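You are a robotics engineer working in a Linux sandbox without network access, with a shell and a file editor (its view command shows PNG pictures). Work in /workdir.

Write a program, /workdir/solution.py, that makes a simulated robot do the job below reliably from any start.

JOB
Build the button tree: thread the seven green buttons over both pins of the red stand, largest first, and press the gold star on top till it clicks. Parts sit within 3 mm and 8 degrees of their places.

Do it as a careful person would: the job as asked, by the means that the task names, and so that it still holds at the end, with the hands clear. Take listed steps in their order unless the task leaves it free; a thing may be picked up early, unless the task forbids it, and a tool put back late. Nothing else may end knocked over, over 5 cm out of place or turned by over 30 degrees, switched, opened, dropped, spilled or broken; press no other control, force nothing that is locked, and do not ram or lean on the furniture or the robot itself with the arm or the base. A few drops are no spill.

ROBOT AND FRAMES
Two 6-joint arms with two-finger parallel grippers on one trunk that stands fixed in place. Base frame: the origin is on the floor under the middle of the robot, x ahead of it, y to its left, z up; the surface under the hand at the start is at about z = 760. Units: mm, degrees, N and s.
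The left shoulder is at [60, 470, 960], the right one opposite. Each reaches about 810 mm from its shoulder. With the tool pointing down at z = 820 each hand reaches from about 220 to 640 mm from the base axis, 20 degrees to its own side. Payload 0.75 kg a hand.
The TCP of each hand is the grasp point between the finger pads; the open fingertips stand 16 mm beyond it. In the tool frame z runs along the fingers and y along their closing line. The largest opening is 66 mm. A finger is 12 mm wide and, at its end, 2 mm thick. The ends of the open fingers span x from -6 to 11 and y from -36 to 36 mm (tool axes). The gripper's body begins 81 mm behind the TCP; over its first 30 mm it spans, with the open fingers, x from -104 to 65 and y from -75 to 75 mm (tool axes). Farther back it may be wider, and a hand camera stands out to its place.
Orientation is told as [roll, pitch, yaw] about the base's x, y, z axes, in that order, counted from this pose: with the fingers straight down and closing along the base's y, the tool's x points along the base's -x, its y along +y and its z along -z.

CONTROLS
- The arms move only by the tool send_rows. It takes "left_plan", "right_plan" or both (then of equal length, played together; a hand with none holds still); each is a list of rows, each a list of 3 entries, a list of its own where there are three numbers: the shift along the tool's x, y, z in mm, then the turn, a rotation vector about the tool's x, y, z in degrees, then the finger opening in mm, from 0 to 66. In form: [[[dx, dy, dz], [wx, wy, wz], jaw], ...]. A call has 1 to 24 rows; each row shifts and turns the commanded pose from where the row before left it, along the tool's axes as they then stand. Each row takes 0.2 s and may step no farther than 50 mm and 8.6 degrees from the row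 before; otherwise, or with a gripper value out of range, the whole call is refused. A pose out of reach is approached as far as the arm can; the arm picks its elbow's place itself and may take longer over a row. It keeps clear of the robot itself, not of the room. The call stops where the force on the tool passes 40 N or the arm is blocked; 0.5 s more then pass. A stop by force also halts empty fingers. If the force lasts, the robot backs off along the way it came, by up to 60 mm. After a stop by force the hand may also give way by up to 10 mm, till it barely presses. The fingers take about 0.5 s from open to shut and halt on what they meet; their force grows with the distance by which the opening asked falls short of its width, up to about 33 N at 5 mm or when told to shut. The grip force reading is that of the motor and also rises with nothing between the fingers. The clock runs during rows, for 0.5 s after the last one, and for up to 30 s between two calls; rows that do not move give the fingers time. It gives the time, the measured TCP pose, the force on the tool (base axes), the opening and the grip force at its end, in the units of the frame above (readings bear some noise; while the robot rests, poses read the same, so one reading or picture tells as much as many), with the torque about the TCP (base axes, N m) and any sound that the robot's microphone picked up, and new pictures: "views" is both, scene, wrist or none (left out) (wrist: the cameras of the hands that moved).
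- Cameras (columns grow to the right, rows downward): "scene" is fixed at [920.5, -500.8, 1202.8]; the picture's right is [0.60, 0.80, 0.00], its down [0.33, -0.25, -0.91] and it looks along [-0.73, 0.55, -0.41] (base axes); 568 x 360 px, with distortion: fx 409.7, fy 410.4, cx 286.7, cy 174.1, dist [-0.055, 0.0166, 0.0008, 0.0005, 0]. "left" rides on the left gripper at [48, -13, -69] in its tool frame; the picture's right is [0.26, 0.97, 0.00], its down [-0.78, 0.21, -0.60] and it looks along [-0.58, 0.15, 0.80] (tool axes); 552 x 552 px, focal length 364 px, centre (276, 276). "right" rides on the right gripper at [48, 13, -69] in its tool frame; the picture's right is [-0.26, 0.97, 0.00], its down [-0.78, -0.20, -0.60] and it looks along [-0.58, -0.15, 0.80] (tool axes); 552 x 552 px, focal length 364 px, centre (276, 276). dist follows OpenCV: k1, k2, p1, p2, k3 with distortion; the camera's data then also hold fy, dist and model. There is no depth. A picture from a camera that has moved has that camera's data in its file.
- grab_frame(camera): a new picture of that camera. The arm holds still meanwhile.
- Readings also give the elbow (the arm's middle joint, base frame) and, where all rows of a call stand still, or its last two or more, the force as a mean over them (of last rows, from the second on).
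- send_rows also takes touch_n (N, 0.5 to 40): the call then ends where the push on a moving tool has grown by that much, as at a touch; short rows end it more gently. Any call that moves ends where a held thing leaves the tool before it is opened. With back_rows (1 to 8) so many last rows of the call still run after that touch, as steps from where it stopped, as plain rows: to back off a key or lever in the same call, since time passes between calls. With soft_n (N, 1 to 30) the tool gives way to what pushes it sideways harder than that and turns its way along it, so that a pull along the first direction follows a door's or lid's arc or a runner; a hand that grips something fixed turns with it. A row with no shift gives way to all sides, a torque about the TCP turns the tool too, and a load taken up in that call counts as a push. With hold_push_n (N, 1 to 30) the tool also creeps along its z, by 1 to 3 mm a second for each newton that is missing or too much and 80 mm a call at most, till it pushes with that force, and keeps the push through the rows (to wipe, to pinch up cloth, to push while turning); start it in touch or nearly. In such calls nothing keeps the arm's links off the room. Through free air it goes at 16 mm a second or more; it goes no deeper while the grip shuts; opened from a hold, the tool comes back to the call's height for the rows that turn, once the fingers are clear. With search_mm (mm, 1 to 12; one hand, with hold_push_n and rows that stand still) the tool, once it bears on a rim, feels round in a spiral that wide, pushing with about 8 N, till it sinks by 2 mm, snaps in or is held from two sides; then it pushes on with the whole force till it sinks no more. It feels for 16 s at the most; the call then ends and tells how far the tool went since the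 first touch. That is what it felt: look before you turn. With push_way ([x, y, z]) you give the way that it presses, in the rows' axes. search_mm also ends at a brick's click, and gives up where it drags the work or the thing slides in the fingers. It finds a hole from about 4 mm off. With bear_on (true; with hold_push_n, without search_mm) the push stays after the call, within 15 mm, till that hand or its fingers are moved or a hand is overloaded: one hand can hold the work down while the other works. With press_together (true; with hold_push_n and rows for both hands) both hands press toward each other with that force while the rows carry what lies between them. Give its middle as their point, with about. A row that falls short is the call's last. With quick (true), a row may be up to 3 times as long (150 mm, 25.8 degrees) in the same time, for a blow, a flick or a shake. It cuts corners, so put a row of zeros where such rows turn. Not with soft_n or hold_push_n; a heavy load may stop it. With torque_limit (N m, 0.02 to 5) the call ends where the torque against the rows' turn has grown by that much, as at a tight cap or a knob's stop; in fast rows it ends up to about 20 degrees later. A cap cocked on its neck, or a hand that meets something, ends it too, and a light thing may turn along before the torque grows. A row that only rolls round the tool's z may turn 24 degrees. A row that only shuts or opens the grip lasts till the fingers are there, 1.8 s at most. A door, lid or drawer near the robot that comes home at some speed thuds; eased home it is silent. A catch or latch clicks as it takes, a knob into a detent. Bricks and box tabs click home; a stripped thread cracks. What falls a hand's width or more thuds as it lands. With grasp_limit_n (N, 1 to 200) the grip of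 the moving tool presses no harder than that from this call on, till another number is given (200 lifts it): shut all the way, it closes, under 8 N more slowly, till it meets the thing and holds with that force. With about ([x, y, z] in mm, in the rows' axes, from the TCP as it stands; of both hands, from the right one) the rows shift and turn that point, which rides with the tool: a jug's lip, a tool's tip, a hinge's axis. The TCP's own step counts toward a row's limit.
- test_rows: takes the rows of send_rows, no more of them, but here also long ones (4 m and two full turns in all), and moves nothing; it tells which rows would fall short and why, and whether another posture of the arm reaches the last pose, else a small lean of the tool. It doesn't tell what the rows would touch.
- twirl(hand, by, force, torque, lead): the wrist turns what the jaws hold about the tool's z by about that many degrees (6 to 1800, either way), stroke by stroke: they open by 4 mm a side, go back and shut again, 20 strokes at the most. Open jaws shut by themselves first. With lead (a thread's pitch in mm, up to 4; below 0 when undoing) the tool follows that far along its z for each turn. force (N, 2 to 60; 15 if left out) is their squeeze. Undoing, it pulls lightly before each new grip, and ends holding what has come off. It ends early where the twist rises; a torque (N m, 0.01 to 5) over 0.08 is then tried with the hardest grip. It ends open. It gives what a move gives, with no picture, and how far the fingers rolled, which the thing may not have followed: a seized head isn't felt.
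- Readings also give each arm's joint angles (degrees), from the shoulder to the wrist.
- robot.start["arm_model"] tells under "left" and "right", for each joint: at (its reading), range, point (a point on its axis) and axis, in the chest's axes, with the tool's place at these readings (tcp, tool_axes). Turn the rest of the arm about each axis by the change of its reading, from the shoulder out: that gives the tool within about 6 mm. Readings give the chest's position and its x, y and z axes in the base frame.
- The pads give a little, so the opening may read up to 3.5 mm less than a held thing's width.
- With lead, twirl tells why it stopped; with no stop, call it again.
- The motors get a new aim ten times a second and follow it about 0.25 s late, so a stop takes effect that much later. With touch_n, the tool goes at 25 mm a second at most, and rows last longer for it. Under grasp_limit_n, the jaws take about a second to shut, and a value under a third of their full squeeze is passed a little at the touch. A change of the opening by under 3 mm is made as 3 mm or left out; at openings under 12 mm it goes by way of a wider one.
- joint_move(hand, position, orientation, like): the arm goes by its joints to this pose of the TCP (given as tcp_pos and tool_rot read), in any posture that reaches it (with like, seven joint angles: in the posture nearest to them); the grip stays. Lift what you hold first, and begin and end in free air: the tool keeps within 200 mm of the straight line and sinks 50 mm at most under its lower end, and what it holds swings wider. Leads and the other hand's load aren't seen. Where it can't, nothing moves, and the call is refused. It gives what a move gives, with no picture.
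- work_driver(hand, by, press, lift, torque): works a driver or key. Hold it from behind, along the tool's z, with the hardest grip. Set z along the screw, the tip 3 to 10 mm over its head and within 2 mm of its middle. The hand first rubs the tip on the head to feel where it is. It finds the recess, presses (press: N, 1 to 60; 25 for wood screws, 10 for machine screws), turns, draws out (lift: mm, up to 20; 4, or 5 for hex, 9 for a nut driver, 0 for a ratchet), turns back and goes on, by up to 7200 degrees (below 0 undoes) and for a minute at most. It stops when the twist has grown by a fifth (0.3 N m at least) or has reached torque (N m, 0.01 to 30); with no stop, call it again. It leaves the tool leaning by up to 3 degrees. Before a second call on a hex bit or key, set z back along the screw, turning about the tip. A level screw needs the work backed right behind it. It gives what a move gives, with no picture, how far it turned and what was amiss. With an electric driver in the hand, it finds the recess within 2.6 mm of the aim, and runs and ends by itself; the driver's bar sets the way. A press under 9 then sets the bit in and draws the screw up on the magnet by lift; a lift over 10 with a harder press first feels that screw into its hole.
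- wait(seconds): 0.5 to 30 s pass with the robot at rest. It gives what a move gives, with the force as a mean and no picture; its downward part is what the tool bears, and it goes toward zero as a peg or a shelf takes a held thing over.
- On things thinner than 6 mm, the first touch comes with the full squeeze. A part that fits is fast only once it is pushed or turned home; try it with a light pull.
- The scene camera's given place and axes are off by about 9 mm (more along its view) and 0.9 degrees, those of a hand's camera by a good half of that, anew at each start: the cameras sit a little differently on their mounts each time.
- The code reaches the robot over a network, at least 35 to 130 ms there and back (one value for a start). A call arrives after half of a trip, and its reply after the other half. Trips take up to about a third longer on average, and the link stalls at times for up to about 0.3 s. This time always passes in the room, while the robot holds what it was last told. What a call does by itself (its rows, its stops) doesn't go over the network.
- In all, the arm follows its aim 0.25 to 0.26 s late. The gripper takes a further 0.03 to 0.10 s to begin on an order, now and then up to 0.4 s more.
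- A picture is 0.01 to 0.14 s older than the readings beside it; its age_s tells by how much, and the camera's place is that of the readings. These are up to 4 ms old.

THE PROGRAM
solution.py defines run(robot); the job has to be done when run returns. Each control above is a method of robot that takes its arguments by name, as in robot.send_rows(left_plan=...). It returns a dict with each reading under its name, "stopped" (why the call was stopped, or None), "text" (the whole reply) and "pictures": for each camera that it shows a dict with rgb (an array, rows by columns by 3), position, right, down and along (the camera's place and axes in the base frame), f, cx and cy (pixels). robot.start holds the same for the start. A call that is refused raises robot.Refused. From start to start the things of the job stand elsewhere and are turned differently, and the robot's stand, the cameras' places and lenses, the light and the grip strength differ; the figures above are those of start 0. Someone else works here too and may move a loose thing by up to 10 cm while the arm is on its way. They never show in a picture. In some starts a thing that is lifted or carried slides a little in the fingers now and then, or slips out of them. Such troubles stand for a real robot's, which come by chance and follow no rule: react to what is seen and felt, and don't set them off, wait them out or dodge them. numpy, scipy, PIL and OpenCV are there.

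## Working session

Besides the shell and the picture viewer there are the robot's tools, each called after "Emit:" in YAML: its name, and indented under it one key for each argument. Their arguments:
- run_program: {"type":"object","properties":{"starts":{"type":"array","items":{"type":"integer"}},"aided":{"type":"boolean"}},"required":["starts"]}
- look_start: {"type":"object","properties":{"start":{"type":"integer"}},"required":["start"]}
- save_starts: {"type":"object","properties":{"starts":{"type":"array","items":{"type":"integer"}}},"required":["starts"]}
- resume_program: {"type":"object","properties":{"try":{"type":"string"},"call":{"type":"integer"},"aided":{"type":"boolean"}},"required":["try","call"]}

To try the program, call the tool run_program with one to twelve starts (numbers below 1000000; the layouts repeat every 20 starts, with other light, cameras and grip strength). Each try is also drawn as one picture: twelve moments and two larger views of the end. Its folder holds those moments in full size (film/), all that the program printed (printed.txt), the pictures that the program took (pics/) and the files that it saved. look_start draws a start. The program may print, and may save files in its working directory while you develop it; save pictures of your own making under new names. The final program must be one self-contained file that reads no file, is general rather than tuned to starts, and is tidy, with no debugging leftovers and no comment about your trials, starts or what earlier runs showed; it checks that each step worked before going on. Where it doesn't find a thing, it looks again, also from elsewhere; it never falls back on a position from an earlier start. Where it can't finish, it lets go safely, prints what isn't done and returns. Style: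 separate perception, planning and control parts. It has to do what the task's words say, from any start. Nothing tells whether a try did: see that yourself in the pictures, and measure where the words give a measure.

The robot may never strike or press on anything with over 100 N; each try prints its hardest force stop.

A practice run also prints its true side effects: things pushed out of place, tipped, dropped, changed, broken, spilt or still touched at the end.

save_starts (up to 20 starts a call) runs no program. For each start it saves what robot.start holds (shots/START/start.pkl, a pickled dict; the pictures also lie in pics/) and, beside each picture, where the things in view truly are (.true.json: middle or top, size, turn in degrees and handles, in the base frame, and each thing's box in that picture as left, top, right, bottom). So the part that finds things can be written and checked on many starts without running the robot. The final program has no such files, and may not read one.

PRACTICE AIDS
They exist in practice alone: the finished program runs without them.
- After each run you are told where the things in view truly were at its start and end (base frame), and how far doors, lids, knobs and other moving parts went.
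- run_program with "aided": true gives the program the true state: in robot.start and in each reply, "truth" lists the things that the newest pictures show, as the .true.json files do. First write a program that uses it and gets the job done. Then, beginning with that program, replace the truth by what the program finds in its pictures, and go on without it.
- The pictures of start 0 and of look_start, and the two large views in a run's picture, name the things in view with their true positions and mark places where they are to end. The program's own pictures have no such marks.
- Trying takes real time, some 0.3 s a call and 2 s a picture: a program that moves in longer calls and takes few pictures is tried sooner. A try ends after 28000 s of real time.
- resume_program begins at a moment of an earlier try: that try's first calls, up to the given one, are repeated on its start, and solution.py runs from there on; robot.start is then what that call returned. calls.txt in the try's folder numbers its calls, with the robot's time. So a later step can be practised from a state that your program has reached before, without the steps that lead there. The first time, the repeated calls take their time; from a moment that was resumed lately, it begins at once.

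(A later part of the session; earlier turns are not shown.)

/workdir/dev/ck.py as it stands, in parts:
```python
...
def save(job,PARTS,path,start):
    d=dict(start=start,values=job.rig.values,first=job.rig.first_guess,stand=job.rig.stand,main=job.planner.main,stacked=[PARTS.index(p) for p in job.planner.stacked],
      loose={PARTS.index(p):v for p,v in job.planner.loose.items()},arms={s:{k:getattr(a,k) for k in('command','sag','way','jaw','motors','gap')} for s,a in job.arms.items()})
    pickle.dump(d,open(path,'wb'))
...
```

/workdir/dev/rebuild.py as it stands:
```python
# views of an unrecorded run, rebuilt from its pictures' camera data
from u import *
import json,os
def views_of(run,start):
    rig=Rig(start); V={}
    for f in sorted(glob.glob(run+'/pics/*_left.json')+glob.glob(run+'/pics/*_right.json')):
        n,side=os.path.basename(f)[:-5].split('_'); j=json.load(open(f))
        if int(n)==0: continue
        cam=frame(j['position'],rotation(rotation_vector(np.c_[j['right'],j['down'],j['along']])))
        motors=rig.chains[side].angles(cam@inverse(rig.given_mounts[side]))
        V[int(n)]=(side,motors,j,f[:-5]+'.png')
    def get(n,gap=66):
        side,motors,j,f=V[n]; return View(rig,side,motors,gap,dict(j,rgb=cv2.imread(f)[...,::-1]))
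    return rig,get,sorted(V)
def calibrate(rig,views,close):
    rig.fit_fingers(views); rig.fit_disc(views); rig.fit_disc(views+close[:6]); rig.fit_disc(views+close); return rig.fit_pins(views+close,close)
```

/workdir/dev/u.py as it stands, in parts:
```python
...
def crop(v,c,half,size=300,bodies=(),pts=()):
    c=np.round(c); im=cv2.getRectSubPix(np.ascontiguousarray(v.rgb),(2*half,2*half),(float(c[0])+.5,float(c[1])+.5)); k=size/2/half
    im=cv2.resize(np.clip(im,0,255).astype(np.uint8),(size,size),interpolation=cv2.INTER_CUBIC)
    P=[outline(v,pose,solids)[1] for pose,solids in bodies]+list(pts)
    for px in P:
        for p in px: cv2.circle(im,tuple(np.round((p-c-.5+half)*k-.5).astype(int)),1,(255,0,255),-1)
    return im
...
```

Emit:
run_program:
  starts: [720018,731101,742202,753303,764405,775506,786607,797709,808811,819913,820014,831116]

```text
start 720018: the program ran to its end; ended at 510 s after 243 calls; force stops 0; side effects: none; picture: runs/033_start720018/film.png
truly, at the start (base frame, mm): jumbo button middle [493.0, -260.0, 771.0], turned -45.0 degrees; jumbo button middle [430.0, 252.0, 774.0], turned -134.0 degrees; jumbo button middle [463.0, -117.0, 774.0], turned -161.0 degrees; jumbo button middle [300.0, -270.0, 774.0], turned 61.0 degrees; jumbo button middle [495.0, 24.0, 770.0], turned -76.0 degrees; jumbo button middle [485.0, 114.0, 772.0], turned -86.0 degrees; jumbo button middle [361.0, -105.0, 774.0], turned 6.0 degrees; star topper middle [295.0, 43.0, 779.0], turned 17.0 degrees; tree stand middle [415.0, 0.0, 842.0], turned -90.0 degrees; button tree board middle [375.0, 0.0, 769.0], turned -90.0 degrees; foam square sheet middle [589.0, 180.0, 763.0], turned -73.0 degrees; paper top hat middle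 [631.0, 2.0, 764.0], turned -3.0 degrees; white card scrap middle [645.0, 1.0, 762.0], its own corners [[615.0, 65.0, 762.0], [610.0, -63.0, 762.0], [683.0, -62.0, 762.0], [681.0, 65.0, 762.0]], 100% lying open; clear tape runner cap middle [678.0, 119.0, 768.0], turned 46.0 degrees; grid mat middle [702.0, 0.0, 761.0], turned -90.0 degrees
truly, at the end (base frame, mm): jumbo button middle [414.0, -1.0, 840.0], turned 90.0 degrees; jumbo button middle [414.0, -1.0, 850.0], turned -90.0 degrees; jumbo button middle [414.0, -1.0, 860.0], turned 90.0 degrees; jumbo button middle [414.0, -1.0, 870.0], turned -90.0 degrees; jumbo button middle [414.0, -1.0, 880.0], turned 90.0 degrees; jumbo button middle [414.0, -1.0, 890.0], turned 90.0 degrees; jumbo button middle [414.0, -1.0, 900.0], turned -90.0 degrees; star topper middle [414.0, -1.0, 931.0], turned 92.0 degrees; snow stamp middle [535.0, -520.0, 773.0], turned -88.0 degrees; joy stamp middle [590.0, -495.0, 773.0], turned -85.0 degrees; noel stamp middle [585.0, -560.0, 773.0], turned -98.0 degrees; red card front middle [595.0, 615.0, 760.0], turned -87.0 degrees
Done: the seven buttons are threaded and the star has clicked home.

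start 731101: the program ran to its end; ended at 488 s after 233 calls; force stops 0; side effects: none; picture: runs/033_start731101/film.png
truly, at the start (base frame, mm): jumbo button middle [356.0, -65.0, 774.0], turned 35.0 degrees; jumbo button middle [504.0, -145.0, 774.0], turned -1.0 degrees; jumbo button middle [316.0, 85.0, 773.0], turned 40.0 degrees; jumbo button middle [521.0, -316.0, 774.0], turned -70.0 degrees; jumbo button middle [523.0, 228.0, 774.0], turned -86.0 degrees; jumbo button middle [536.0, 129.0, 771.0], turned -34.0 degrees; jumbo button middle [473.0, 16.0, 774.0], turned -144.0 degrees; star topper middle [458.0, -342.0, 779.0], turned 48.0 degrees; tree stand middle [465.0, -50.0, 842.0], turned -90.0 degrees; button tree board middle [425.0, -50.0, 769.0], turned -90.0 degrees; paper top hat middle [681.0, -48.0, 764.0], turned -3.0 degrees; white card scrap middle [695.0, -49.0, 762.0], its own corners [[665.0, 15.0, 762.0], [660.0, -113.0, 762.0], [733.0, -112.0, 762.0], [731.0, 15.0, 762.0]], 100% lying open; foam square sheet middle [639.0, 130.0, 763.0], turned -73.0 degrees
truly, at the end (base frame, mm): jumbo button middle [464.0, -51.0, 840.0], turned 90.0 degrees; jumbo button middle [464.0, -51.0, 850.0], turned -90.0 degrees; jumbo button middle [464.0, -51.0, 860.0], turned -90.0 degrees; jumbo button middle [464.0, -51.0, 870.0], turned -90.0 degrees; jumbo button middle [465.0, -51.0, 880.0], turned 90.0 degrees; jumbo button middle [465.0, -50.0, 890.0], turned -90.0 degrees; jumbo button middle [464.0, -51.0, 900.0], turned -89.0 degrees; star topper middle [464.0, -51.0, 931.0], turned 93.0 degrees; snow stamp middle [585.0, -570.0, 773.0], turned -88.0 degrees; joy stamp middle [640.0, -545.0, 773.0],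 turned -85.0 degrees
Done: the seven buttons are threaded and the star has clicked home.

start 742202: the program ran to its end; ended at 492 s after 233 calls; force stops 0; side effects: none; picture: runs/033_start742202/film.png
truly, at the start (base frame, mm): jumbo button middle [410.0, -137.0, 774.0], turned 66.0 degrees; jumbo button middle [479.0, 185.0, 774.0], turned -66.0 degrees; jumbo button middle [296.0, 107.0, 774.0], turned -75.0 degrees; jumbo button middle [341.0, -246.0, 774.0], turned -90.0 degrees; jumbo button middle [300.0, -150.0, 774.0], turned -82.0 degrees; jumbo button middle [484.0, -338.0, 772.0], turned 95.0 degrees; jumbo button middle [409.0, 174.0, 774.0], turned -55.0 degrees; star topper middle [259.0, -258.0, 775.0], turned -77.0 degrees; tree stand middle [415.0, -50.0, 842.0], turned -90.0 degrees; button tree board middle [375.0, -50.0, 769.0], turned -90.0 degrees; paper top hat middle [631.0, -48.0, 764.0], turned -3.0 degrees; foam square sheet middle [589.0, 130.0, 763.0], turned -73.0 degrees; white card scrap middle [645.0, -49.0, 762.0], its own corners [[615.0, 15.0, 762.0], [610.0, -113.0, 762.0], [683.0, -112.0, 762.0], [681.0, 15.0, 762.0]], 100% lying open; grid mat middle [702.0, -50.0, 761.0], turned -90.0 degrees; clear tape runner cap middle [678.0, 69.0, 768.0], turned 46.0 degrees; tape runner middle [753.0, -201.0, 770.0], turned -71.0 degrees
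truly, at the end (base frame, mm): jumbo button middle [415.0, -51.0, 840.0], turned 90.0 degrees; jumbo button middle [415.0, -51.0, 850.0], turned -90.0 degrees; jumbo button middle [415.0, -51.0, 860.0], turned -90.0 degrees; jumbo button middle [415.0, -51.0, 870.0], turned 90.0 degrees; jumbo button middle [415.0, -51.0, 880.0], turned 90.0 degrees; jumbo button middle [415.0, -51.0, 890.0], turned 90.0 degrees; jumbo button middle [415.0, -51.0, 900.0], turned 90.0 degrees; star topper middle [414.0, -51.0, 931.0], turned 89.0 degrees; snow stamp middle [535.0, -570.0, 773.0], turned -88.0 degrees; joy stamp middle [590.0, -545.0, 773.0], turned -85.0 degrees; noel stamp middle [585.0, -610.0, 773.0], turned -98.0 degrees; red card front middle [595.0, 565.0, 760.0], turned -87.0 degrees
Done: the seven buttons are threaded and the star has clicked home.

start 753303: the program ran to its end; ended at 441 s after 216 calls; force stops 0; side effects: none; picture: runs/033_start753303/film.png
truly, at the start (base frame, mm): jumbo button middle [370.0, 53.0, 774.0], turned -20.0 degrees; jumbo button middle [474.0, 196.0, 774.0], turned -157.0 degrees; jumbo button middle [326.0, 156.0, 774.0], turned -166.0 degrees; jumbo button middle [317.0, -77.0, 773.0], turned 19.0 degrees; jumbo button middle [389.0, 134.0, 774.0], turned 160.0 degrees; jumbo button middle [536.0, -28.0, 771.0], turned 140.0 degrees; jumbo button middle [408.0, 218.0, 774.0], turned -57.0 degrees; star topper middle [334.0, -252.0, 775.0], turned -179.0 degrees; tree stand middle [465.0, 50.0, 842.0], turned -90.0 degrees; button tree board middle [425.0, 50.0, 769.0], turned -90.0 degrees; foam square sheet middle [639.0, 230.0, 763.0], turned -73.0 degrees
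truly, at the end (base frame, mm): jumbo button middle [464.0, 52.0, 840.0], turned -91.0 degrees; jumbo button middle [464.0, 52.0, 850.0], turned -91.0 degrees; jumbo button middle [464.0, 52.0, 860.0], turned 89.0 degrees; jumbo button middle [464.0, 52.0, 870.0], turned 89.0 degrees; jumbo button middle [464.0, 52.0, 880.0], turned 89.0 degrees; jumbo button middle [464.0, 52.0, 890.0], turned 89.0 degrees; jumbo button middle [464.0, 52.0, 900.0], turned 95.0 degrees; star topper middle [465.0, 52.0, 931.0], turned 90.0 degrees; snow stamp middle [585.0, -470.0, 773.0], turned -88.0 degrees; joy stamp middle [640.0, -445.0, 773.0], turned -85.0 degrees; noel stamp middle [635.0, -510.0, 773.0], turned -98.0 degrees
Done: the seven buttons are threaded and the star has clicked home.

start 764405: the program ran to its end; ended at 509 s after 254 calls; force stops 0; side effects: none; picture: runs/033_start764405/film.png
truly, at the start (base frame, mm): jumbo button middle [430.0, -62.0, 774.0], turned 39.0 degrees; jumbo button middle [327.0, 242.0, 774.0], turned -116.0 degrees; jumbo button middle [266.0, -17.0, 773.0], turned -35.0 degrees; jumbo button middle [276.0, -187.0, 774.0], turned 47.0 degrees; jumbo button middle [256.0, 67.0, 770.0], turned -98.0 degrees; jumbo button middle [255.0, 127.0, 769.0], turned 35.0 degrees; jumbo button middle [345.0, -10.0, 774.0], turned 139.0 degrees; star topper middle [380.0, -182.0, 779.0], turned 108.0 degrees; tree stand middle [415.0, 50.0, 842.0], turned -90.0 degrees; button tree board middle [375.0, 50.0, 769.0], turned -90.0 degrees; foam square sheet middle [589.0, 230.0, 763.0], turned -73.0 degrees; paper top hat middle [631.0, 51.0, 764.0], turned -3.0 degrees; white card scrap middle [645.0,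 51.0, 762.0], its own corners [[615.0, 114.0, 762.0], [610.0, -13.0, 762.0], [683.0, -12.0, 762.0], [681.0, 115.0, 762.0]], 100% lying open; clear tape runner cap middle [678.0, 169.0, 768.0], turned 46.0 degrees
truly, at the end (base frame, mm): jumbo button middle [414.0, 52.0, 840.0], turned 90.0 degrees; jumbo button middle [414.0, 52.0, 850.0], turned 90.0 degrees; jumbo button middle [414.0, 52.0, 860.0], turned 90.0 degrees; jumbo button middle [414.0, 52.0, 870.0], turned 90.0 degrees; jumbo button middle [414.0, 52.0, 880.0], turned 90.0 degrees; jumbo button middle [414.0, 52.0, 890.0], turned 90.0 degrees; jumbo button middle [414.0, 51.0, 900.0], turned 91.0 degrees; star topper middle [414.0, 52.0, 931.0], turned 91.0 degrees; snow stamp middle [535.0, -470.0, 773.0], turned -88.0 degrees; joy stamp middle [590.0, -445.0, 773.0], turned -85.0 degrees; noel stamp middle [585.0, -510.0, 773.0], turned -98.0 degrees; foam square sheet middle [589.0, 230.0, 763.0], turned -73.0 degrees; wash brush middle [615.0, -593.0, 765.0], turned -90.0 degrees
Done: the seven buttons are threaded and the star has clicked home.

start 775506: the program ran to its end; ended at 421 s after 200 calls; force stops 0; side effects: none; picture: runs/033_start775506/film.png
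truly, at the start (base frame, mm): jumbo button middle [486.0, -186.0, 774.0], turned 97.0 degrees; jumbo button middle [389.0, 378.0, 774.0], turned -21.0 degrees; jumbo button middle [354.0, 178.0, 774.0], turned -81.0 degrees; jumbo button middle [496.0, -27.0, 774.0], turned -5.0 degrees; jumbo button middle [457.0, 191.0, 774.0], turned -123.0 degrees; jumbo button middle [343.0, -67.0, 774.0], turned -78.0 degrees; jumbo button middle [534.0, 190.0, 772.0], turned -42.0 degrees; star topper middle [310.0, 84.0, 774.0], turned 146.0 degrees; tree stand middle [465.0, 100.0, 842.0], turned -90.0 degrees; button tree board middle [425.0, 100.0, 769.0], turned -90.0 degrees
truly, at the end (base frame, mm): jumbo button middle [463.0, 101.0, 840.0], turned -91.0 degrees; jumbo button middle [463.0, 101.0, 850.0], turned 89.0 degrees; jumbo button middle [463.0, 101.0, 860.0], turned -91.0 degrees; jumbo button middle [463.0, 101.0, 870.0], turned -91.0 degrees; jumbo button middle [463.0, 101.0, 880.0], turned -91.0 degrees; jumbo button middle [463.0, 101.0, 890.0], turned -91.0 degrees; jumbo button middle [464.0, 101.0, 900.0], turned -91.0 degrees; star topper middle [464.0, 101.0, 931.0], turned 90.0 degrees; snow stamp middle [585.0, -420.0, 773.0], turned -88.0 degrees; noel stamp middle [635.0, -460.0, 773.0], turned -98.0 degrees; joy stamp middle [640.0, -395.0, 773.0], turned -85.0 degrees; tree stand middle [464.0, 101.0, 842.0], turned -91.0 degrees; button tree board middle [425.0, 100.0, 769.0], turned -90.0 degrees
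Done: the seven buttons are threaded and the star has clicked home.

start 786607: the program ran to its end; ended at 451 s after 216 calls; force stops 0; side effects: none; picture: runs/033_start786607/film.png
truly, at the start (base frame, mm): jumbo button middle [490.0, -188.0, 774.0], turned 3.0 degrees; jumbo button middle [486.0, 28.0, 774.0], turned 98.0 degrees; jumbo button middle [449.0, 148.0, 774.0], turned 63.0 degrees; jumbo button middle [404.0, -386.0, 774.0], turned 106.0 degrees; jumbo button middle [310.0, 30.0, 771.0], turned -35.0 degrees; jumbo button middle [326.0, -267.0, 774.0], turned -81.0 degrees; jumbo button middle [515.0, 194.0, 774.0], turned -169.0 degrees; star topper middle [381.0, -306.0, 779.0], turned -100.0 degrees; tree stand middle [465.0, -100.0, 842.0], turned -90.0 degrees; button tree board middle [425.0, -100.0, 769.0], turned -90.0 degrees; foam square sheet middle [639.0, 80.0, 763.0], turned -73.0 degrees; paper top hat middle [681.0, -99.0, 764.0], turned -3.0 degrees; white card scrap middle [695.0, -99.0, 762.0], its own corners [[665.0, -36.0, 762.0], [660.0, -163.0, 762.0], [733.0, -162.0, 762.0], [731.0, -35.0, 762.0]], 100% lying open
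truly, at the end (base frame, mm): jumbo button middle [464.0, -101.0, 840.0], turned -90.0 degrees; jumbo button middle [464.0, -101.0, 850.0], turned 90.0 degrees; jumbo button middle [464.0, -101.0, 860.0], turned -90.0 degrees; jumbo button middle [464.0, -101.0, 870.0], turned -90.0 degrees; jumbo button middle [464.0, -101.0, 880.0], turned -90.0 degrees; jumbo button middle [464.0, -101.0, 890.0], turned 90.0 degrees; jumbo button middle [464.0, -101.0, 900.0], turned -90.0 degrees; star topper middle [464.0, -101.0, 931.0], turned 91.0 degrees; snow stamp middle [585.0, -620.0, 773.0], turned -88.0 degrees; tree stand middle [464.0, -101.0, 842.0], turned -89.0 degrees; button tree board middle [425.0, -100.0, 769.0], turned -90.0 degrees
Done: the seven buttons are threaded and the star has clicked home.

start 797709: the program ran to its end; ended at 481 s after 230 calls; force stops 0; side effects: none; picture: runs/033_start797709/film.png
truly, at the start (base frame, mm): jumbo button middle [329.0, -111.0, 774.0], turned 80.0 degrees; jumbo button middle [391.0, 72.0, 774.0], turned -51.0 degrees; jumbo button middle [257.0, -21.0, 771.0], turned 49.0 degrees; jumbo button middle [290.0, -437.0, 774.0], turned 103.0 degrees; jumbo button middle [472.0, -2.0, 774.0], turned -164.0 degrees; jumbo button middle [407.0, -368.0, 774.0], turned -31.0 degrees; jumbo button middle [353.0, 153.0, 774.0], turned -76.0 degrees; star topper middle [492.0, -78.0, 775.0], turned 74.0 degrees; tree stand middle [415.0, -150.0, 842.0], turned -90.0 degrees; button tree board middle [375.0, -150.0, 769.0], turned -90.0 degrees; foam square backing paper middle [573.0, 9.0, 765.0], turned -73.0 degrees; foam square sheet middle [589.0, 30.0, 763.0], turned -73.0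 degrees; paper top hat middle [631.0, -149.0, 764.0], turned -3.0 degrees; white card scrap middle [645.0, -149.0, 762.0], its own corners [[614.0, -86.0, 762.0], [610.0, -213.0, 762.0], [683.0, -212.0, 762.0], [681.0, -85.0, 762.0]], 100% lying open; clear tape runner cap middle [678.0, -31.0, 768.0], turned 46.0 degrees
truly, at the end (base frame, mm): jumbo button middle [415.0, -150.0, 840.0], turned 89.0 degrees; jumbo button middle [415.0, -150.0, 850.0], turned -91.0 degrees; jumbo button middle [415.0, -149.0, 860.0], turned -91.0 degrees; jumbo button middle [415.0, -149.0, 870.0], turned -91.0 degrees; jumbo button middle [415.0, -149.0, 880.0], turned -91.0 degrees; jumbo button middle [415.0, -149.0, 890.0], turned -91.0 degrees; jumbo button middle [415.0, -149.0, 900.0], turned -91.0 degrees; star topper middle [415.0, -149.0, 931.0], turned 90.0 degrees; tree stand middle [415.0, -149.0, 842.0], turned -91.0 degrees; button tree board middle [376.0, -147.0, 769.0], turned -90.0 degrees; red card front middle [595.0, 465.0, 760.0], turned -87.0 degrees; snow stamp middle [535.0, -670.0, 773.0], turned -88.0 degrees; joy stamp middle [590.0, -645.0, 773.0], turned -85.0 degrees
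Done: the seven buttons are threaded and the star has clicked home.

start 808811: the program ran to its end; ended at 366 s after 185 calls; force stops 0; side effects: none; picture: runs/033_start808811/film.png
truly, at the start (base frame, mm): jumbo button middle [461.0, -183.0, 774.0], turned -164.0 degrees; jumbo button middle [469.0, 63.0, 774.0], turned 107.0 degrees; jumbo button middle [284.0, 26.0, 774.0], turned -19.0 degrees; jumbo button middle [312.0, -297.0, 774.0], turned -134.0 degrees; jumbo button middle [315.0, -162.0, 774.0], turned -131.0 degrees; jumbo button middle [338.0, -376.0, 774.0], turned -16.0 degrees; jumbo button middle [390.0, -2.0, 774.0], turned -20.0 degrees; star topper middle [353.0, -225.0, 779.0], turned 101.0 degrees; tree stand middle [415.0, -100.0, 842.0], turned -90.0 degrees; button tree board middle [375.0, -100.0, 769.0], turned -90.0 degrees; foam square backing paper middle [567.0, 104.0, 763.0], turned -73.0 degrees; foam square backing paper middle [570.0, 91.0, 764.0], turned -73.0 degrees; foam square backing paper middle [574.0, 79.0, 764.0], turned -73.0 degrees; foam square backing paper middle [578.0, 67.0, 764.0], turned -73.0 degrees; foam square backing paper middle [581.0, 55.0, 765.0], turned -73.0 degrees; foam square sheet middle [589.0, 80.0, 763.0], turned -73.0 degrees
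truly, at the end (base frame, mm): jumbo button middle [415.0, -102.0, 840.0], turned 90.0 degrees; jumbo button middle [415.0, -102.0, 850.0], turned 90.0 degrees; jumbo button middle [415.0, -102.0, 860.0], turned -90.0 degrees; jumbo button middle [415.0, -102.0, 870.0], turned 90.0 degrees; jumbo button middle [415.0, -102.0, 880.0], turned -90.0 degrees; jumbo button middle [415.0, -102.0, 890.0], turned -90.0 degrees; jumbo button middle [415.0, -102.0, 900.0], turned 90.0 degrees; star topper middle [414.0, -102.0, 931.0], turned 94.0 degrees; snow stamp middle [535.0, -620.0, 773.0], turned -88.0 degrees; tree stand middle [414.0, -102.0, 842.0], turned -90.0 degrees; joy stamp middle [590.0, -595.0, 773.0], turned -85.0 degrees; button tree board middle [375.0, -100.0, 769.0], turned -90.0 degrees; noel stamp middle [585.0, -660.0, 773.0], turned -98.0 degrees
Done: the seven buttons are threaded and the star has clicked home.

start 819913: the program ran to its end; ended at 486 s after 227 calls; force stops 0; side effects: none; picture: runs/033_start819913/film.png
truly, at the start (base frame, mm): jumbo button middle [489.0, -199.0, 774.0], turned 108.0 degrees; jumbo button middle [338.0, 197.0, 774.0], turned 3.0 degrees; jumbo button middle [379.0, -81.0, 774.0], turned 109.0 degrees; jumbo button middle [477.0, -387.0, 774.0], turned -62.0 degrees; jumbo button middle [490.0, 155.0, 774.0], turned -47.0 degrees; jumbo button middle [341.0, -148.0, 774.0], turned 79.0 degrees; jumbo button middle [394.0, 164.0, 774.0], turned 66.0 degrees; star topper middle [352.0, -432.0, 770.0], turned 84.0 degrees; tree stand middle [465.0, -100.0, 842.0], turned -90.0 degrees; button tree board middle [425.0, -100.0, 769.0], turned -90.0 degrees; foam square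 sheet middle [639.0, 80.0, 763.0], turned -73.0 degrees
truly, at the end (base frame, mm): jumbo button middle [463.0, -101.0, 840.0], turned 90.0 degrees; jumbo button middle [463.0, -101.0, 850.0], turned 90.0 degrees; jumbo button middle [463.0, -101.0, 860.0], turned 90.0 degrees; jumbo button middle [463.0, -101.0, 870.0], turned 90.0 degrees; jumbo button middle [464.0, -101.0, 880.0], turned 93.0 degrees; jumbo button middle [464.0, -101.0, 890.0], turned -87.0 degrees; jumbo button middle [464.0, -101.0, 900.0], turned -87.0 degrees; star topper middle [464.0, -101.0, 931.0], turned 92.0 degrees; snow stamp middle [585.0, -620.0, 773.0], turned -88.0 degrees; tree stand middle [464.0, -101.0, 842.0], turned -90.0 degrees; button tree board middle [425.0, -100.0, 769.0], turned -90.0 degrees; red card front middle [645.0, 515.0, 760.0], turned -87.0 degrees
Done: the seven buttons are threaded and the star has clicked home.

start 820014: the program ran to its end; ended at 446 s after 216 calls; force stops 0; side effects: none; picture: runs/033_start820014/film.png
truly, at the start (base frame, mm): jumbo button middle [324.0, -204.0, 774.0], turned 3.0 degrees; jumbo button middle [313.0, 105.0, 772.0], turned -152.0 degrees; jumbo button middle [355.0, 275.0, 774.0], turned -173.0 degrees; jumbo button middle [386.0, 68.0, 774.0], turned -176.0 degrees; jumbo button middle [434.0, -20.0, 774.0], turned 121.0 degrees; jumbo button middle [352.0, -84.0, 774.0], turned 132.0 degrees; jumbo button middle [395.0, 178.0, 774.0], turned -93.0 degrees; star topper middle [557.0, -211.0, 770.0], turned 40.0 degrees; tree stand middle [465.0, 100.0, 842.0], turned -90.0 degrees; button tree board middle [425.0, 100.0, 769.0], turned -90.0 degrees; paper top hat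 middle [681.0, 101.0, 764.0], turned -3.0 degrees; white card scrap middle [695.0, 101.0, 762.0], its own corners [[665.0, 164.0, 762.0], [660.0, 37.0, 762.0], [733.0, 38.0, 762.0], [731.0, 165.0, 762.0]], 100% lying open
truly, at the end (base frame, mm): jumbo button middle [465.0, 101.0, 840.0], turned 90.0 degrees; jumbo button middle [465.0, 101.0, 850.0], turned -90.0 degrees; jumbo button middle [465.0, 101.0, 860.0], turned 90.0 degrees; jumbo button middle [465.0, 101.0, 870.0], turned 90.0 degrees; jumbo button middle [465.0, 101.0, 880.0], turned 90.0 degrees; jumbo button middle [465.0, 101.0, 890.0], turned 90.0 degrees; jumbo button middle [465.0, 101.0, 900.0], turned -90.0 degrees; star topper middle [464.0, 101.0, 931.0], turned 90.0 degrees; snow stamp middle [585.0, -420.0, 773.0], turned -88.0 degrees; noel stamp middle [635.0, -460.0, 773.0], turned -98.0 degrees; joy stamp middle [640.0, -395.0, 773.0], turned -85.0 degrees; tree stand middle [464.0, 101.0, 842.0], turned -90.0 degrees; button tree board middle [425.0, 100.0, 769.0], turned -90.0 degrees
Trying again: the star does not lie as it was seen.
Done: the seven buttons are threaded and the star has clicked home.

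start 831116: the program ran to its end; ended at 490 s after 226 calls; force stops 0; side effects: none; picture: runs/033_start831116/film.png
truly, at the start (base frame, mm): jumbo button middle [368.0, -98.0, 774.0], turned 176.0 degrees; jumbo button middle [440.0, 164.0, 774.0], turned 153.0 degrees; jumbo button middle [316.0, 212.0, 772.0], turned -27.0 degrees; jumbo button middle [339.0, -338.0, 774.0], turned -58.0 degrees; jumbo button middle [466.0, -203.0, 774.0], turned -165.0 degrees; jumbo button middle [450.0, -282.0, 774.0], turned 48.0 degrees; jumbo button middle [339.0, 96.0, 774.0], turned 110.0 degrees; star topper middle [401.0, -359.0, 779.0], turned -91.0 degrees; tree stand middle [465.0, -100.0, 842.0], turned -90.0 degrees; button tree board middle [425.0, -100.0, 769.0], turned -90.0 degrees; paper top hat middle [681.0, -98.0, 764.0], turned -3.0 degrees; white card scrap middle [695.0, -99.0, 762.0], its own corners [[665.0, -35.0, 762.0], [660.0, -163.0, 762.0], [733.0, -162.0, 762.0], [731.0, -35.0, 762.0]], 100% lying open
truly, at the end (base frame, mm): jumbo button middle [463.0, -101.0, 840.0], turned -90.0 degrees; jumbo button middle [464.0, -101.0, 850.0], turned 91.0 degrees; jumbo button middle [464.0, -101.0, 860.0], turned -89.0 degrees; jumbo button middle [464.0, -101.0, 870.0], turned 91.0 degrees; jumbo button middle [464.0, -101.0, 880.0], turned 91.0 degrees; jumbo button middle [464.0, -101.0, 890.0], turned -89.0 degrees; jumbo button middle [464.0, -101.0, 900.0], turned 92.0 degrees; star topper middle [464.0, -101.0, 931.0], turned 90.0 degrees; snow stamp middle [585.0, -620.0, 773.0], turned -88.0 degrees; tree stand middle [464.0, -101.0, 842.0], turned -90.0 degrees; button tree board middle [425.0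, -100.0, 769.0], turned -90.0 degrees
Done: the seven buttons are threaded and the star has clicked home.
```

View /workdir/runs/033_start820014/film.png

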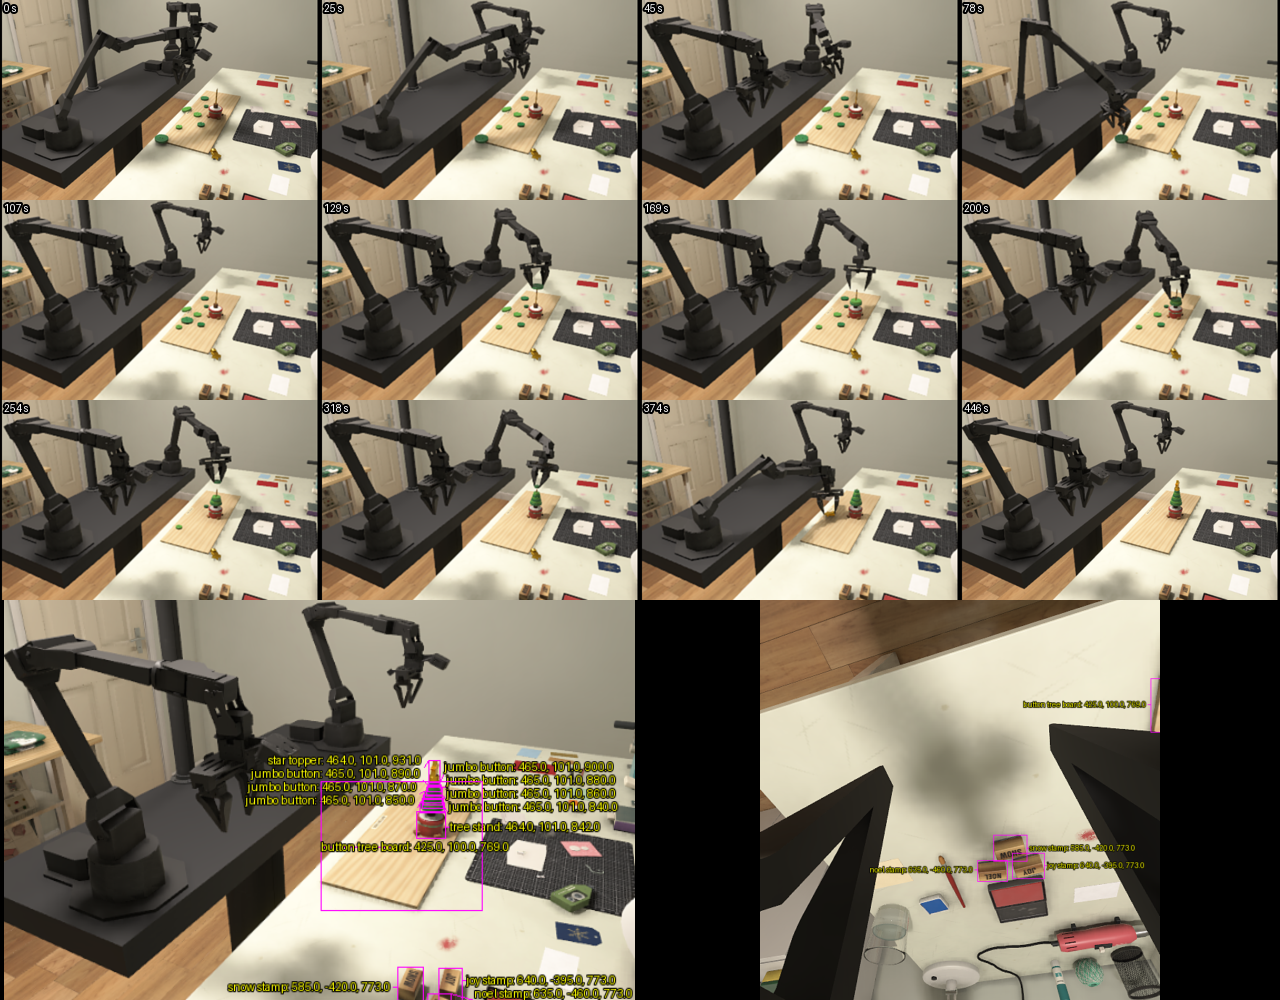

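```bash
cd /workdir && for d in runs/033_*; do echo "== $d"; head -c 600 $d/printed.txt; done; ls runs/033_start820014 runs/033_start820014/film | head -40
```

```text
== runs/033_start720018
Done: the seven buttons are threaded and the star has clicked home.
== runs/033_start731101
Done: the seven buttons are threaded and the star has clicked home.
== runs/033_start742202
Done: the seven buttons are threaded and the star has clicked home.
== runs/033_start753303
Done: the seven buttons are threaded and the star has clicked home.
== runs/033_start764405
Done: the seven buttons are threaded and the star has clicked home.
== runs/033_start775506
Done: the seven buttons are threaded and the star has clicked home.
== runs/033_start786607
Done: the seven buttons are threaded and the star has clicked home.
== runs/033_start797709
Done: the seven buttons are threaded and the star has clicked home.
== runs/033_start808811
Done: the seven buttons are threaded and the star has clicked home.
== runs/033_start819913
Done: the seven buttons are threaded and the star has clicked home.
== runs/033_start820014
Trying again: the star does not lie as it was seen.
Done: the seven buttons are threaded and the star has clicked home.
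== runs/033_start831116
Done: the seven buttons are threaded and the star has clicked home.
runs/033_start820014:
calls.txt
film
film.png
pics
printed.txt
solution.py

runs/033_start820014/film:
00_0s.png
01_25s.png
02_45s.png
03_78s.png
04_107s.png
05_129s.png
06_169s.png
07_200s.png
08_254s.png
09_318s.png
10_374s.png
11_446s.png
```

```bash
cd /workdir && tail -75 runs/033_start820014/calls.txt | cut -c1-170; ls runs/033_start820014/pics | grep png | tail -40 | tr '\n' ' '; echo; grep -n "does not lie as it was seen" -B28 -A12 solution.py | cut -c1-150; cat dev/shift3.py
```

```text
142 296.4 s send_rows
143 298.5 s send_rows
144 301.3 s send_rows
145 306.9 s send_rows
146 307.8 s send_rows
147 308.9 s send_rows
148 309.8 s send_rows
149 311.1 s send_rows
150 312.5 s send_rows
151 316.0 s send_rows
152 317.0 s send_rows
153 317.9 s send_rows
154 318.9 s send_rows
155 319.8 s send_rows
156 320.8 s send_rows
157 321.7 s send_rows
158 323.5 s send_rows
159 324.5 s send_rows
160 325.4 s send_rows
161 327.6 s send_rows
162 329.0 s send_rows
163 333.0 s send_rows
164 336.2 s send_rows
165 338.8 s send_rows
166 342.5 s send_rows
167 346.2 s send_rows
168 348.4 s send_rows
169 354.5 s send_rows
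170 357.2 s send_rows
171 358.3 s send_rows
172 359.2 s send_rows
173 360.6 s send_rows
174 361.9 s send_rows
175 367.4 s send_rows
176 371.4 s send_rows
177 372.6 s send_rows
178 373.5 s send_rows
179 374.7 s send_rows
180 375.6 s send_rows
181 377.0 s send_rows
182 378.1 s send_rows
183 383.0 s send_rows
184 387.0 s send_rows
185 390.6 s send_rows
186 396.6 s send_rows
187 397.4 s send_rows
188 398.4 s send_rows
189 399.4 s send_rows
190 400.4 s send_rows
191 401.7 s send_rows
192 403.1 s send_rows
193 408.6 s send_rows
194 412.9 s send_rows
195 414.3 s send_rows
196 415.3 s send_rows
197 416.2 s send_rows
198 417.2 s send_rows
199 418.1 s send_rows
200 419.9 s send_rows
201 421.7 s send_rows
202 423.1 s send_rows
203 428.5 s send_rows
204 429.2 s send_rows
205 430.2 s send_rows
206 431.2 s send_rows
207 432.6 s send_rows
208 433.8 s send_rows
209 435.0 s send_rows
210 436.1 s send_rows
211 437.3 s send_rows
212 438.4 s send_rows
213 439.8 s send_rows
214 441.0 s send_rows
215 443.3 s send_rows
216 446.3 s send_rows
112_left.png 113_left.png 114_left.png 115_left.png 120_left.png 122_left.png 131_left.png 132_left.png 134_left.png 135_left.png 142_left.png 143_left.png 152_left.png 153_left.png 155_left.png 156_left.png 163_left.png 164_left.png 173_left.png 174_left.png 175_left.png 178_left.png 182_left.png 183_left.png 195_left.png 197_right.png 199_right.png 200_right.png 201_right.png 202_right.png 205_right.png 209_right.png 211_right.png 220_left.png 221_left.png 224_left.png 229_left.png 231_left.png 240_left.png 254_left.png 
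1500-            looked.append(side)
1501-
1502-    def on_tree(self, part, view=None):
1503-        """Whether the part sits on its seat, by the view at hand or by new ones."""
1504-        seat = self.planner.seat(part)
1505-        if view and seated(view, part, seat):
1506-            return True
1507-        return any(seated(view, part, seat) for viewpoint in self.SEAT_VIEWS
1508-                   for view in self.look_at(self.use(self.planner.main), seat[:3, 3], [viewpoint]))
1509-
1510-    # Handling
1511-
1512-    def approach(self, part, plan):
1513-        """Hovers over a part and measures it from there; gives the plan, made anew if the part is turned otherwise."""
1514-        for _ in range(3):
1515-            arm, pose = self.use(plan.side), self.planner.loose[part]
1516-            arm.jaw = float(opening_for(plan.width))
1517-            view = self.go(arm, lifted(pose @ inverse(plan.hold), HOVER), part, look=True)
1518-            seen = refine([view], part, pose, [1.5, 1.5, 1.5, 0.5, 0.5, 0.5], [view.hidden([self.tree])], (8, 4, 3))
1519-            if seen.quality < 0.6 or np.linalg.norm(difference(seen.pose, pose)[:3]) > 5:
1520-                break
1521-            self.planner.loose[part] = seen.pose
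1522-            if np.linalg.norm(difference(seen.pose, pose)[3:]) < 10:
1523-                return plan._replace(hold=plan.hold @ frame(axes=pose[:3, :3].T @ seen.pose[:3, :3]))
1524-            plan = self.planner.plan(part, self.failed_grips)
1525-            if plan is None:
1526-                break
1527-        self.failed_grips.append(arm.pose[:3, 1])
1528:        raise Setback(f'{part.name} does not lie as it was seen')
1529-
1530-    def pick(self, part, plan):
1531-        arm, pose = self.arms[plan.side], self.planner.loose[part]
1532-        goal = pose @ inverse(plan.hold)
1533-        arm.settle(lifted(goal, 15), within=2.0)
1534-        arm.settle(goal, within=1.5)
1535-        arm.grip(0)
1536-        if not -4.2 < arm.gap - plan.width < 2.2:
1537-            self.failed_grips.append(goal[:3, 1])
1538-            arm.grip(opening_for(plan.width))
1539-            arm.line(lifted(goal, HOVER))
1540-            raise Setback(f'the fingers missed {part.name}')
from rebuild import *
ims=[]
s,run,lo,hi=int(sys.argv[1]),sys.argv[2],int(sys.argv[3]),int(sys.argv[4])
start=pickle.load(open(f'shots/{s}/start.pkl','rb'))
rig,get,ns=views_of(run,start)
for n in ns:
    if lo<=n<=hi:
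        v=get(n,40); t=v.tool
        print(n,v.side,np.round(t[:3,3]),'z',np.round(t[:3,2],2),'y',np.round(t[:3,1],2))
        im=cv2.resize(np.clip(v.rgb,0,255).astype(np.uint8),(280,280)); cv2.putText(im,f'{n}',(4,16),0,.55,(255,255,0),2); ims.append(im)
sheet(ims,6,'/tmp/m.png')
```

```bash
cd /workdir && for d in runs/033_*; do echo "$d click=$(grep -ci click $d/calls.txt) thud=$(grep -ci thud $d/calls.txt)"; done; grep -n -i "click" solution.py | cut -c1-160; python - <<'E'
from PIL import Image
import glob
ims=[]
for d in sorted(glob.glob('runs/033_*')):
    f=sorted(glob.glob(d+'/film/11_*.png'))[0]
    im=Image.open(f).convert('RGB'); ims.append(im)
print(ims[0].size)
import numpy as np, cv2
out=Image.new('RGB',(6*240,2*400))
for i,im in enumerate(ims):
    a=np.array(im).astype(int)
    h,w=a.shape[:2]
    g=((a[...,1]>a[...,0]+22)&(a[...,1]>a[...,2]+22)).astype(np.float32)
    g[:, :int(w*.4)]=0; g[:, int(w*.82):]=0; g[int(h*.75):]=0
    s=cv2.blur(g,(17,25)); y,x=np.unravel_index(s.argmax(),s.shape)
    r=h//10
    out.paste(im.crop((x-r,y-int(r*1.8),x+r,y+int(r*1.53))).resize((240,400),Image.LANCZOS),((i%6)*240,(i//6)*400))
out.save('dev/ends_033.png')
E
```

```text
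runs/033_start720018 click=0 thud=0
runs/033_start731101 click=0 thud=0
runs/033_start742202 click=0 thud=0
runs/033_start753303 click=0 thud=0
runs/033_start764405 click=0 thud=0
runs/033_start775506 click=0 thud=0
runs/033_start786607 click=0 thud=0
runs/033_start797709 click=0 thud=0
runs/033_start808811 click=0 thud=0
runs/033_start819913 click=0 thud=0
runs/033_start820014 click=0 thud=0
runs/033_start831116 click=0 thud=0
1181:        self.clicks = 0
1200:        self.clicks += len(re.findall(r'^heard.*(click|snap)', reply['text'], re.MULTILINE))
1320:        """Bears straight down with one force after another till it clicks, then eases off."""
1321:        base, clicks = self.command, self.clicks
1325:            if self.clicks > clicks:
1679:        """Presses on the star's shoulders, a fingertip on each, till it clicks."""
1692:        """Puts the star on and presses it till it has clicked and is seen in its place."""
1695:                self.main.clicks = 0
1703:            elif self.main.clicks:
1705:        raise Impasse('the star did not click home')
1728:        print('Done: the seven buttons are threaded and the star has clicked home.')
(640, 400)
```

View /workdir/dev/ends_033.png

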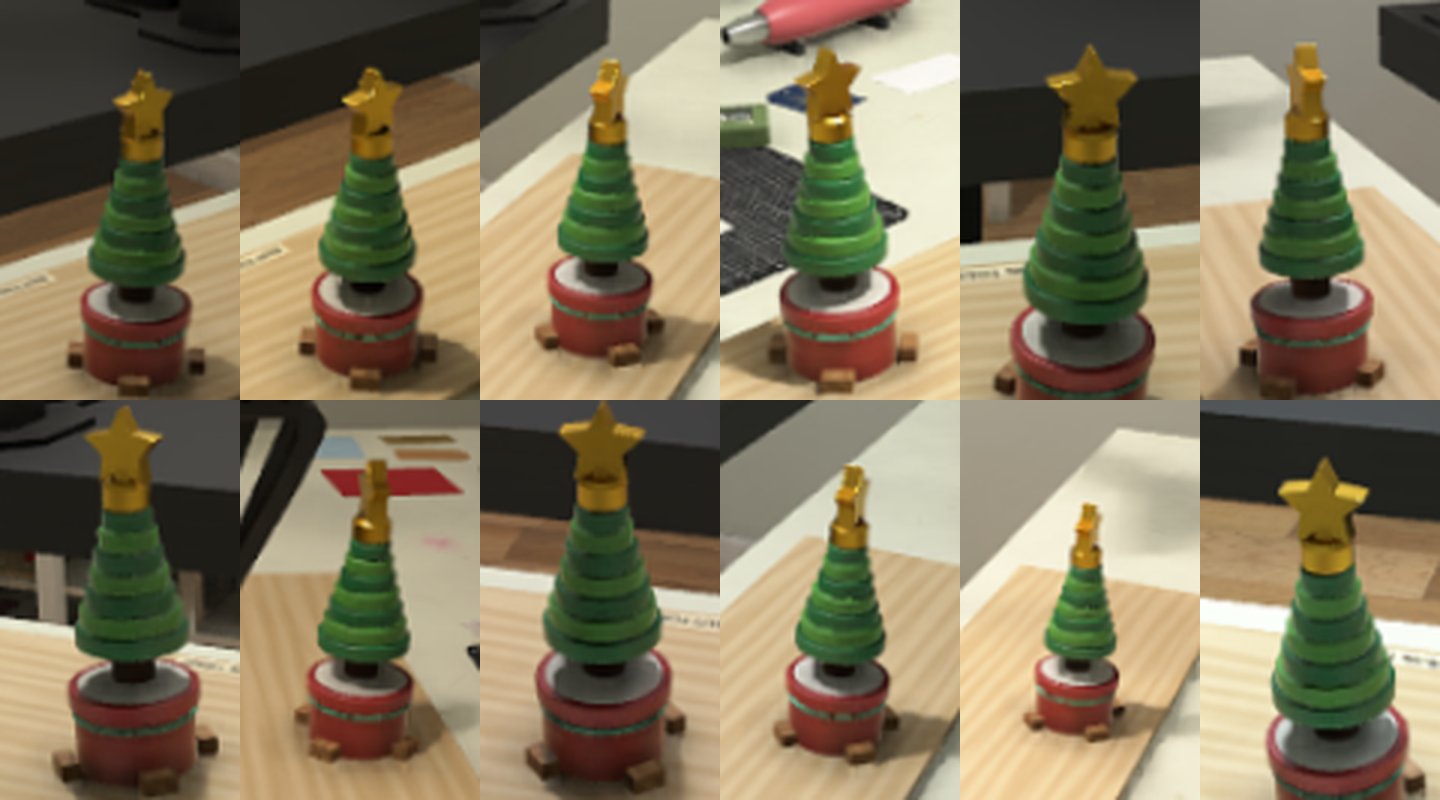

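```bash
cd /workdir && sed -n 1670,1733p solution.py; python - <<'E'
from PIL import Image, ImageDraw
import glob,os
fs=[f for f in sorted(glob.glob('runs/033_start820014/pics/*.png')) if 195<=int(os.path.basename(f)[:3])<=260]
out=Image.new('RGB',(6*260,3*260))
for i,f in enumerate(fs[:18]):
    im=Image.open(f).convert('RGB').resize((260,260)); ImageDraw.Draw(im).text((4,4),os.path.basename(f),fill=(255,255,0)); out.paste(im,((i%6)*260,(i//6)*260))
out.save('dev/star_820014.png')
E
```

```text
                if self.on_tree(part, self.main.view()):
                    break
            except Setback as setback:
                print(f'Trying again: {setback}.')
        else:
            raise Impasse(f'{part.name} could not be threaded')
        self.planner.stacked.append(part)

    def press_star(self):
        """Presses on the star's shoulders, a fingertip on each, till it clicks."""
        arm, corner = self.main, np.array([FINGER_TIP_X[1], 0, FINGER_TIP_Z])
        goal = self.planner.pressing(corner)
        arm.jaw = 22.0
        self.go(arm, lifted(goal, 25))
        arm.settle(lifted(goal, 6), within=1.2)
        try:
            arm.line(lifted(goal, -1), step=3, learn=False)
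            arm.press(range(6, 35, 4))
        finally:
            arm.line(lifted(goal, HOVER), learn=False)

    def top_off(self):
        """Puts the star on and presses it till it has clicked and is seen in its place."""
        for _ in range(self.PRESSES):
            if STAR not in self.planner.stacked:
                self.main.clicks = 0
                self.place(STAR)
            try:
                self.press_star()
            except Setback as setback:
                print(f'Checking the star: {setback}.')
            if not self.on_tree(STAR):
                self.planner.stacked.remove(STAR)
            elif self.main.clicks:
                return
        raise Impasse('the star did not click home')

    def build(self):
        self.calibrate()
        for part in BUTTONS:
            self.place(part)
        self.top_off()

    def withdraw(self):
        """Lays down whatever is held and takes both hands clear."""
        for _ in range(3):
            try:
                self.recover()
                self.park_both()
                return
            except Setback as setback:
                print(f'While withdrawing: {setback}.')


def run(robot):
    job = Job(robot)
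    try:
        job.build()
        print('Done: the seven buttons are threaded and the star has clicked home.')
    except (Impasse, Setback) as trouble:
        missing = [part.name for part in PARTS if part not in job.planner.stacked]
        print(f'Not done: {trouble}. Not on the tree: {", ".join(missing) or "nothing"}.')
    finally:
        job.withdraw()
```

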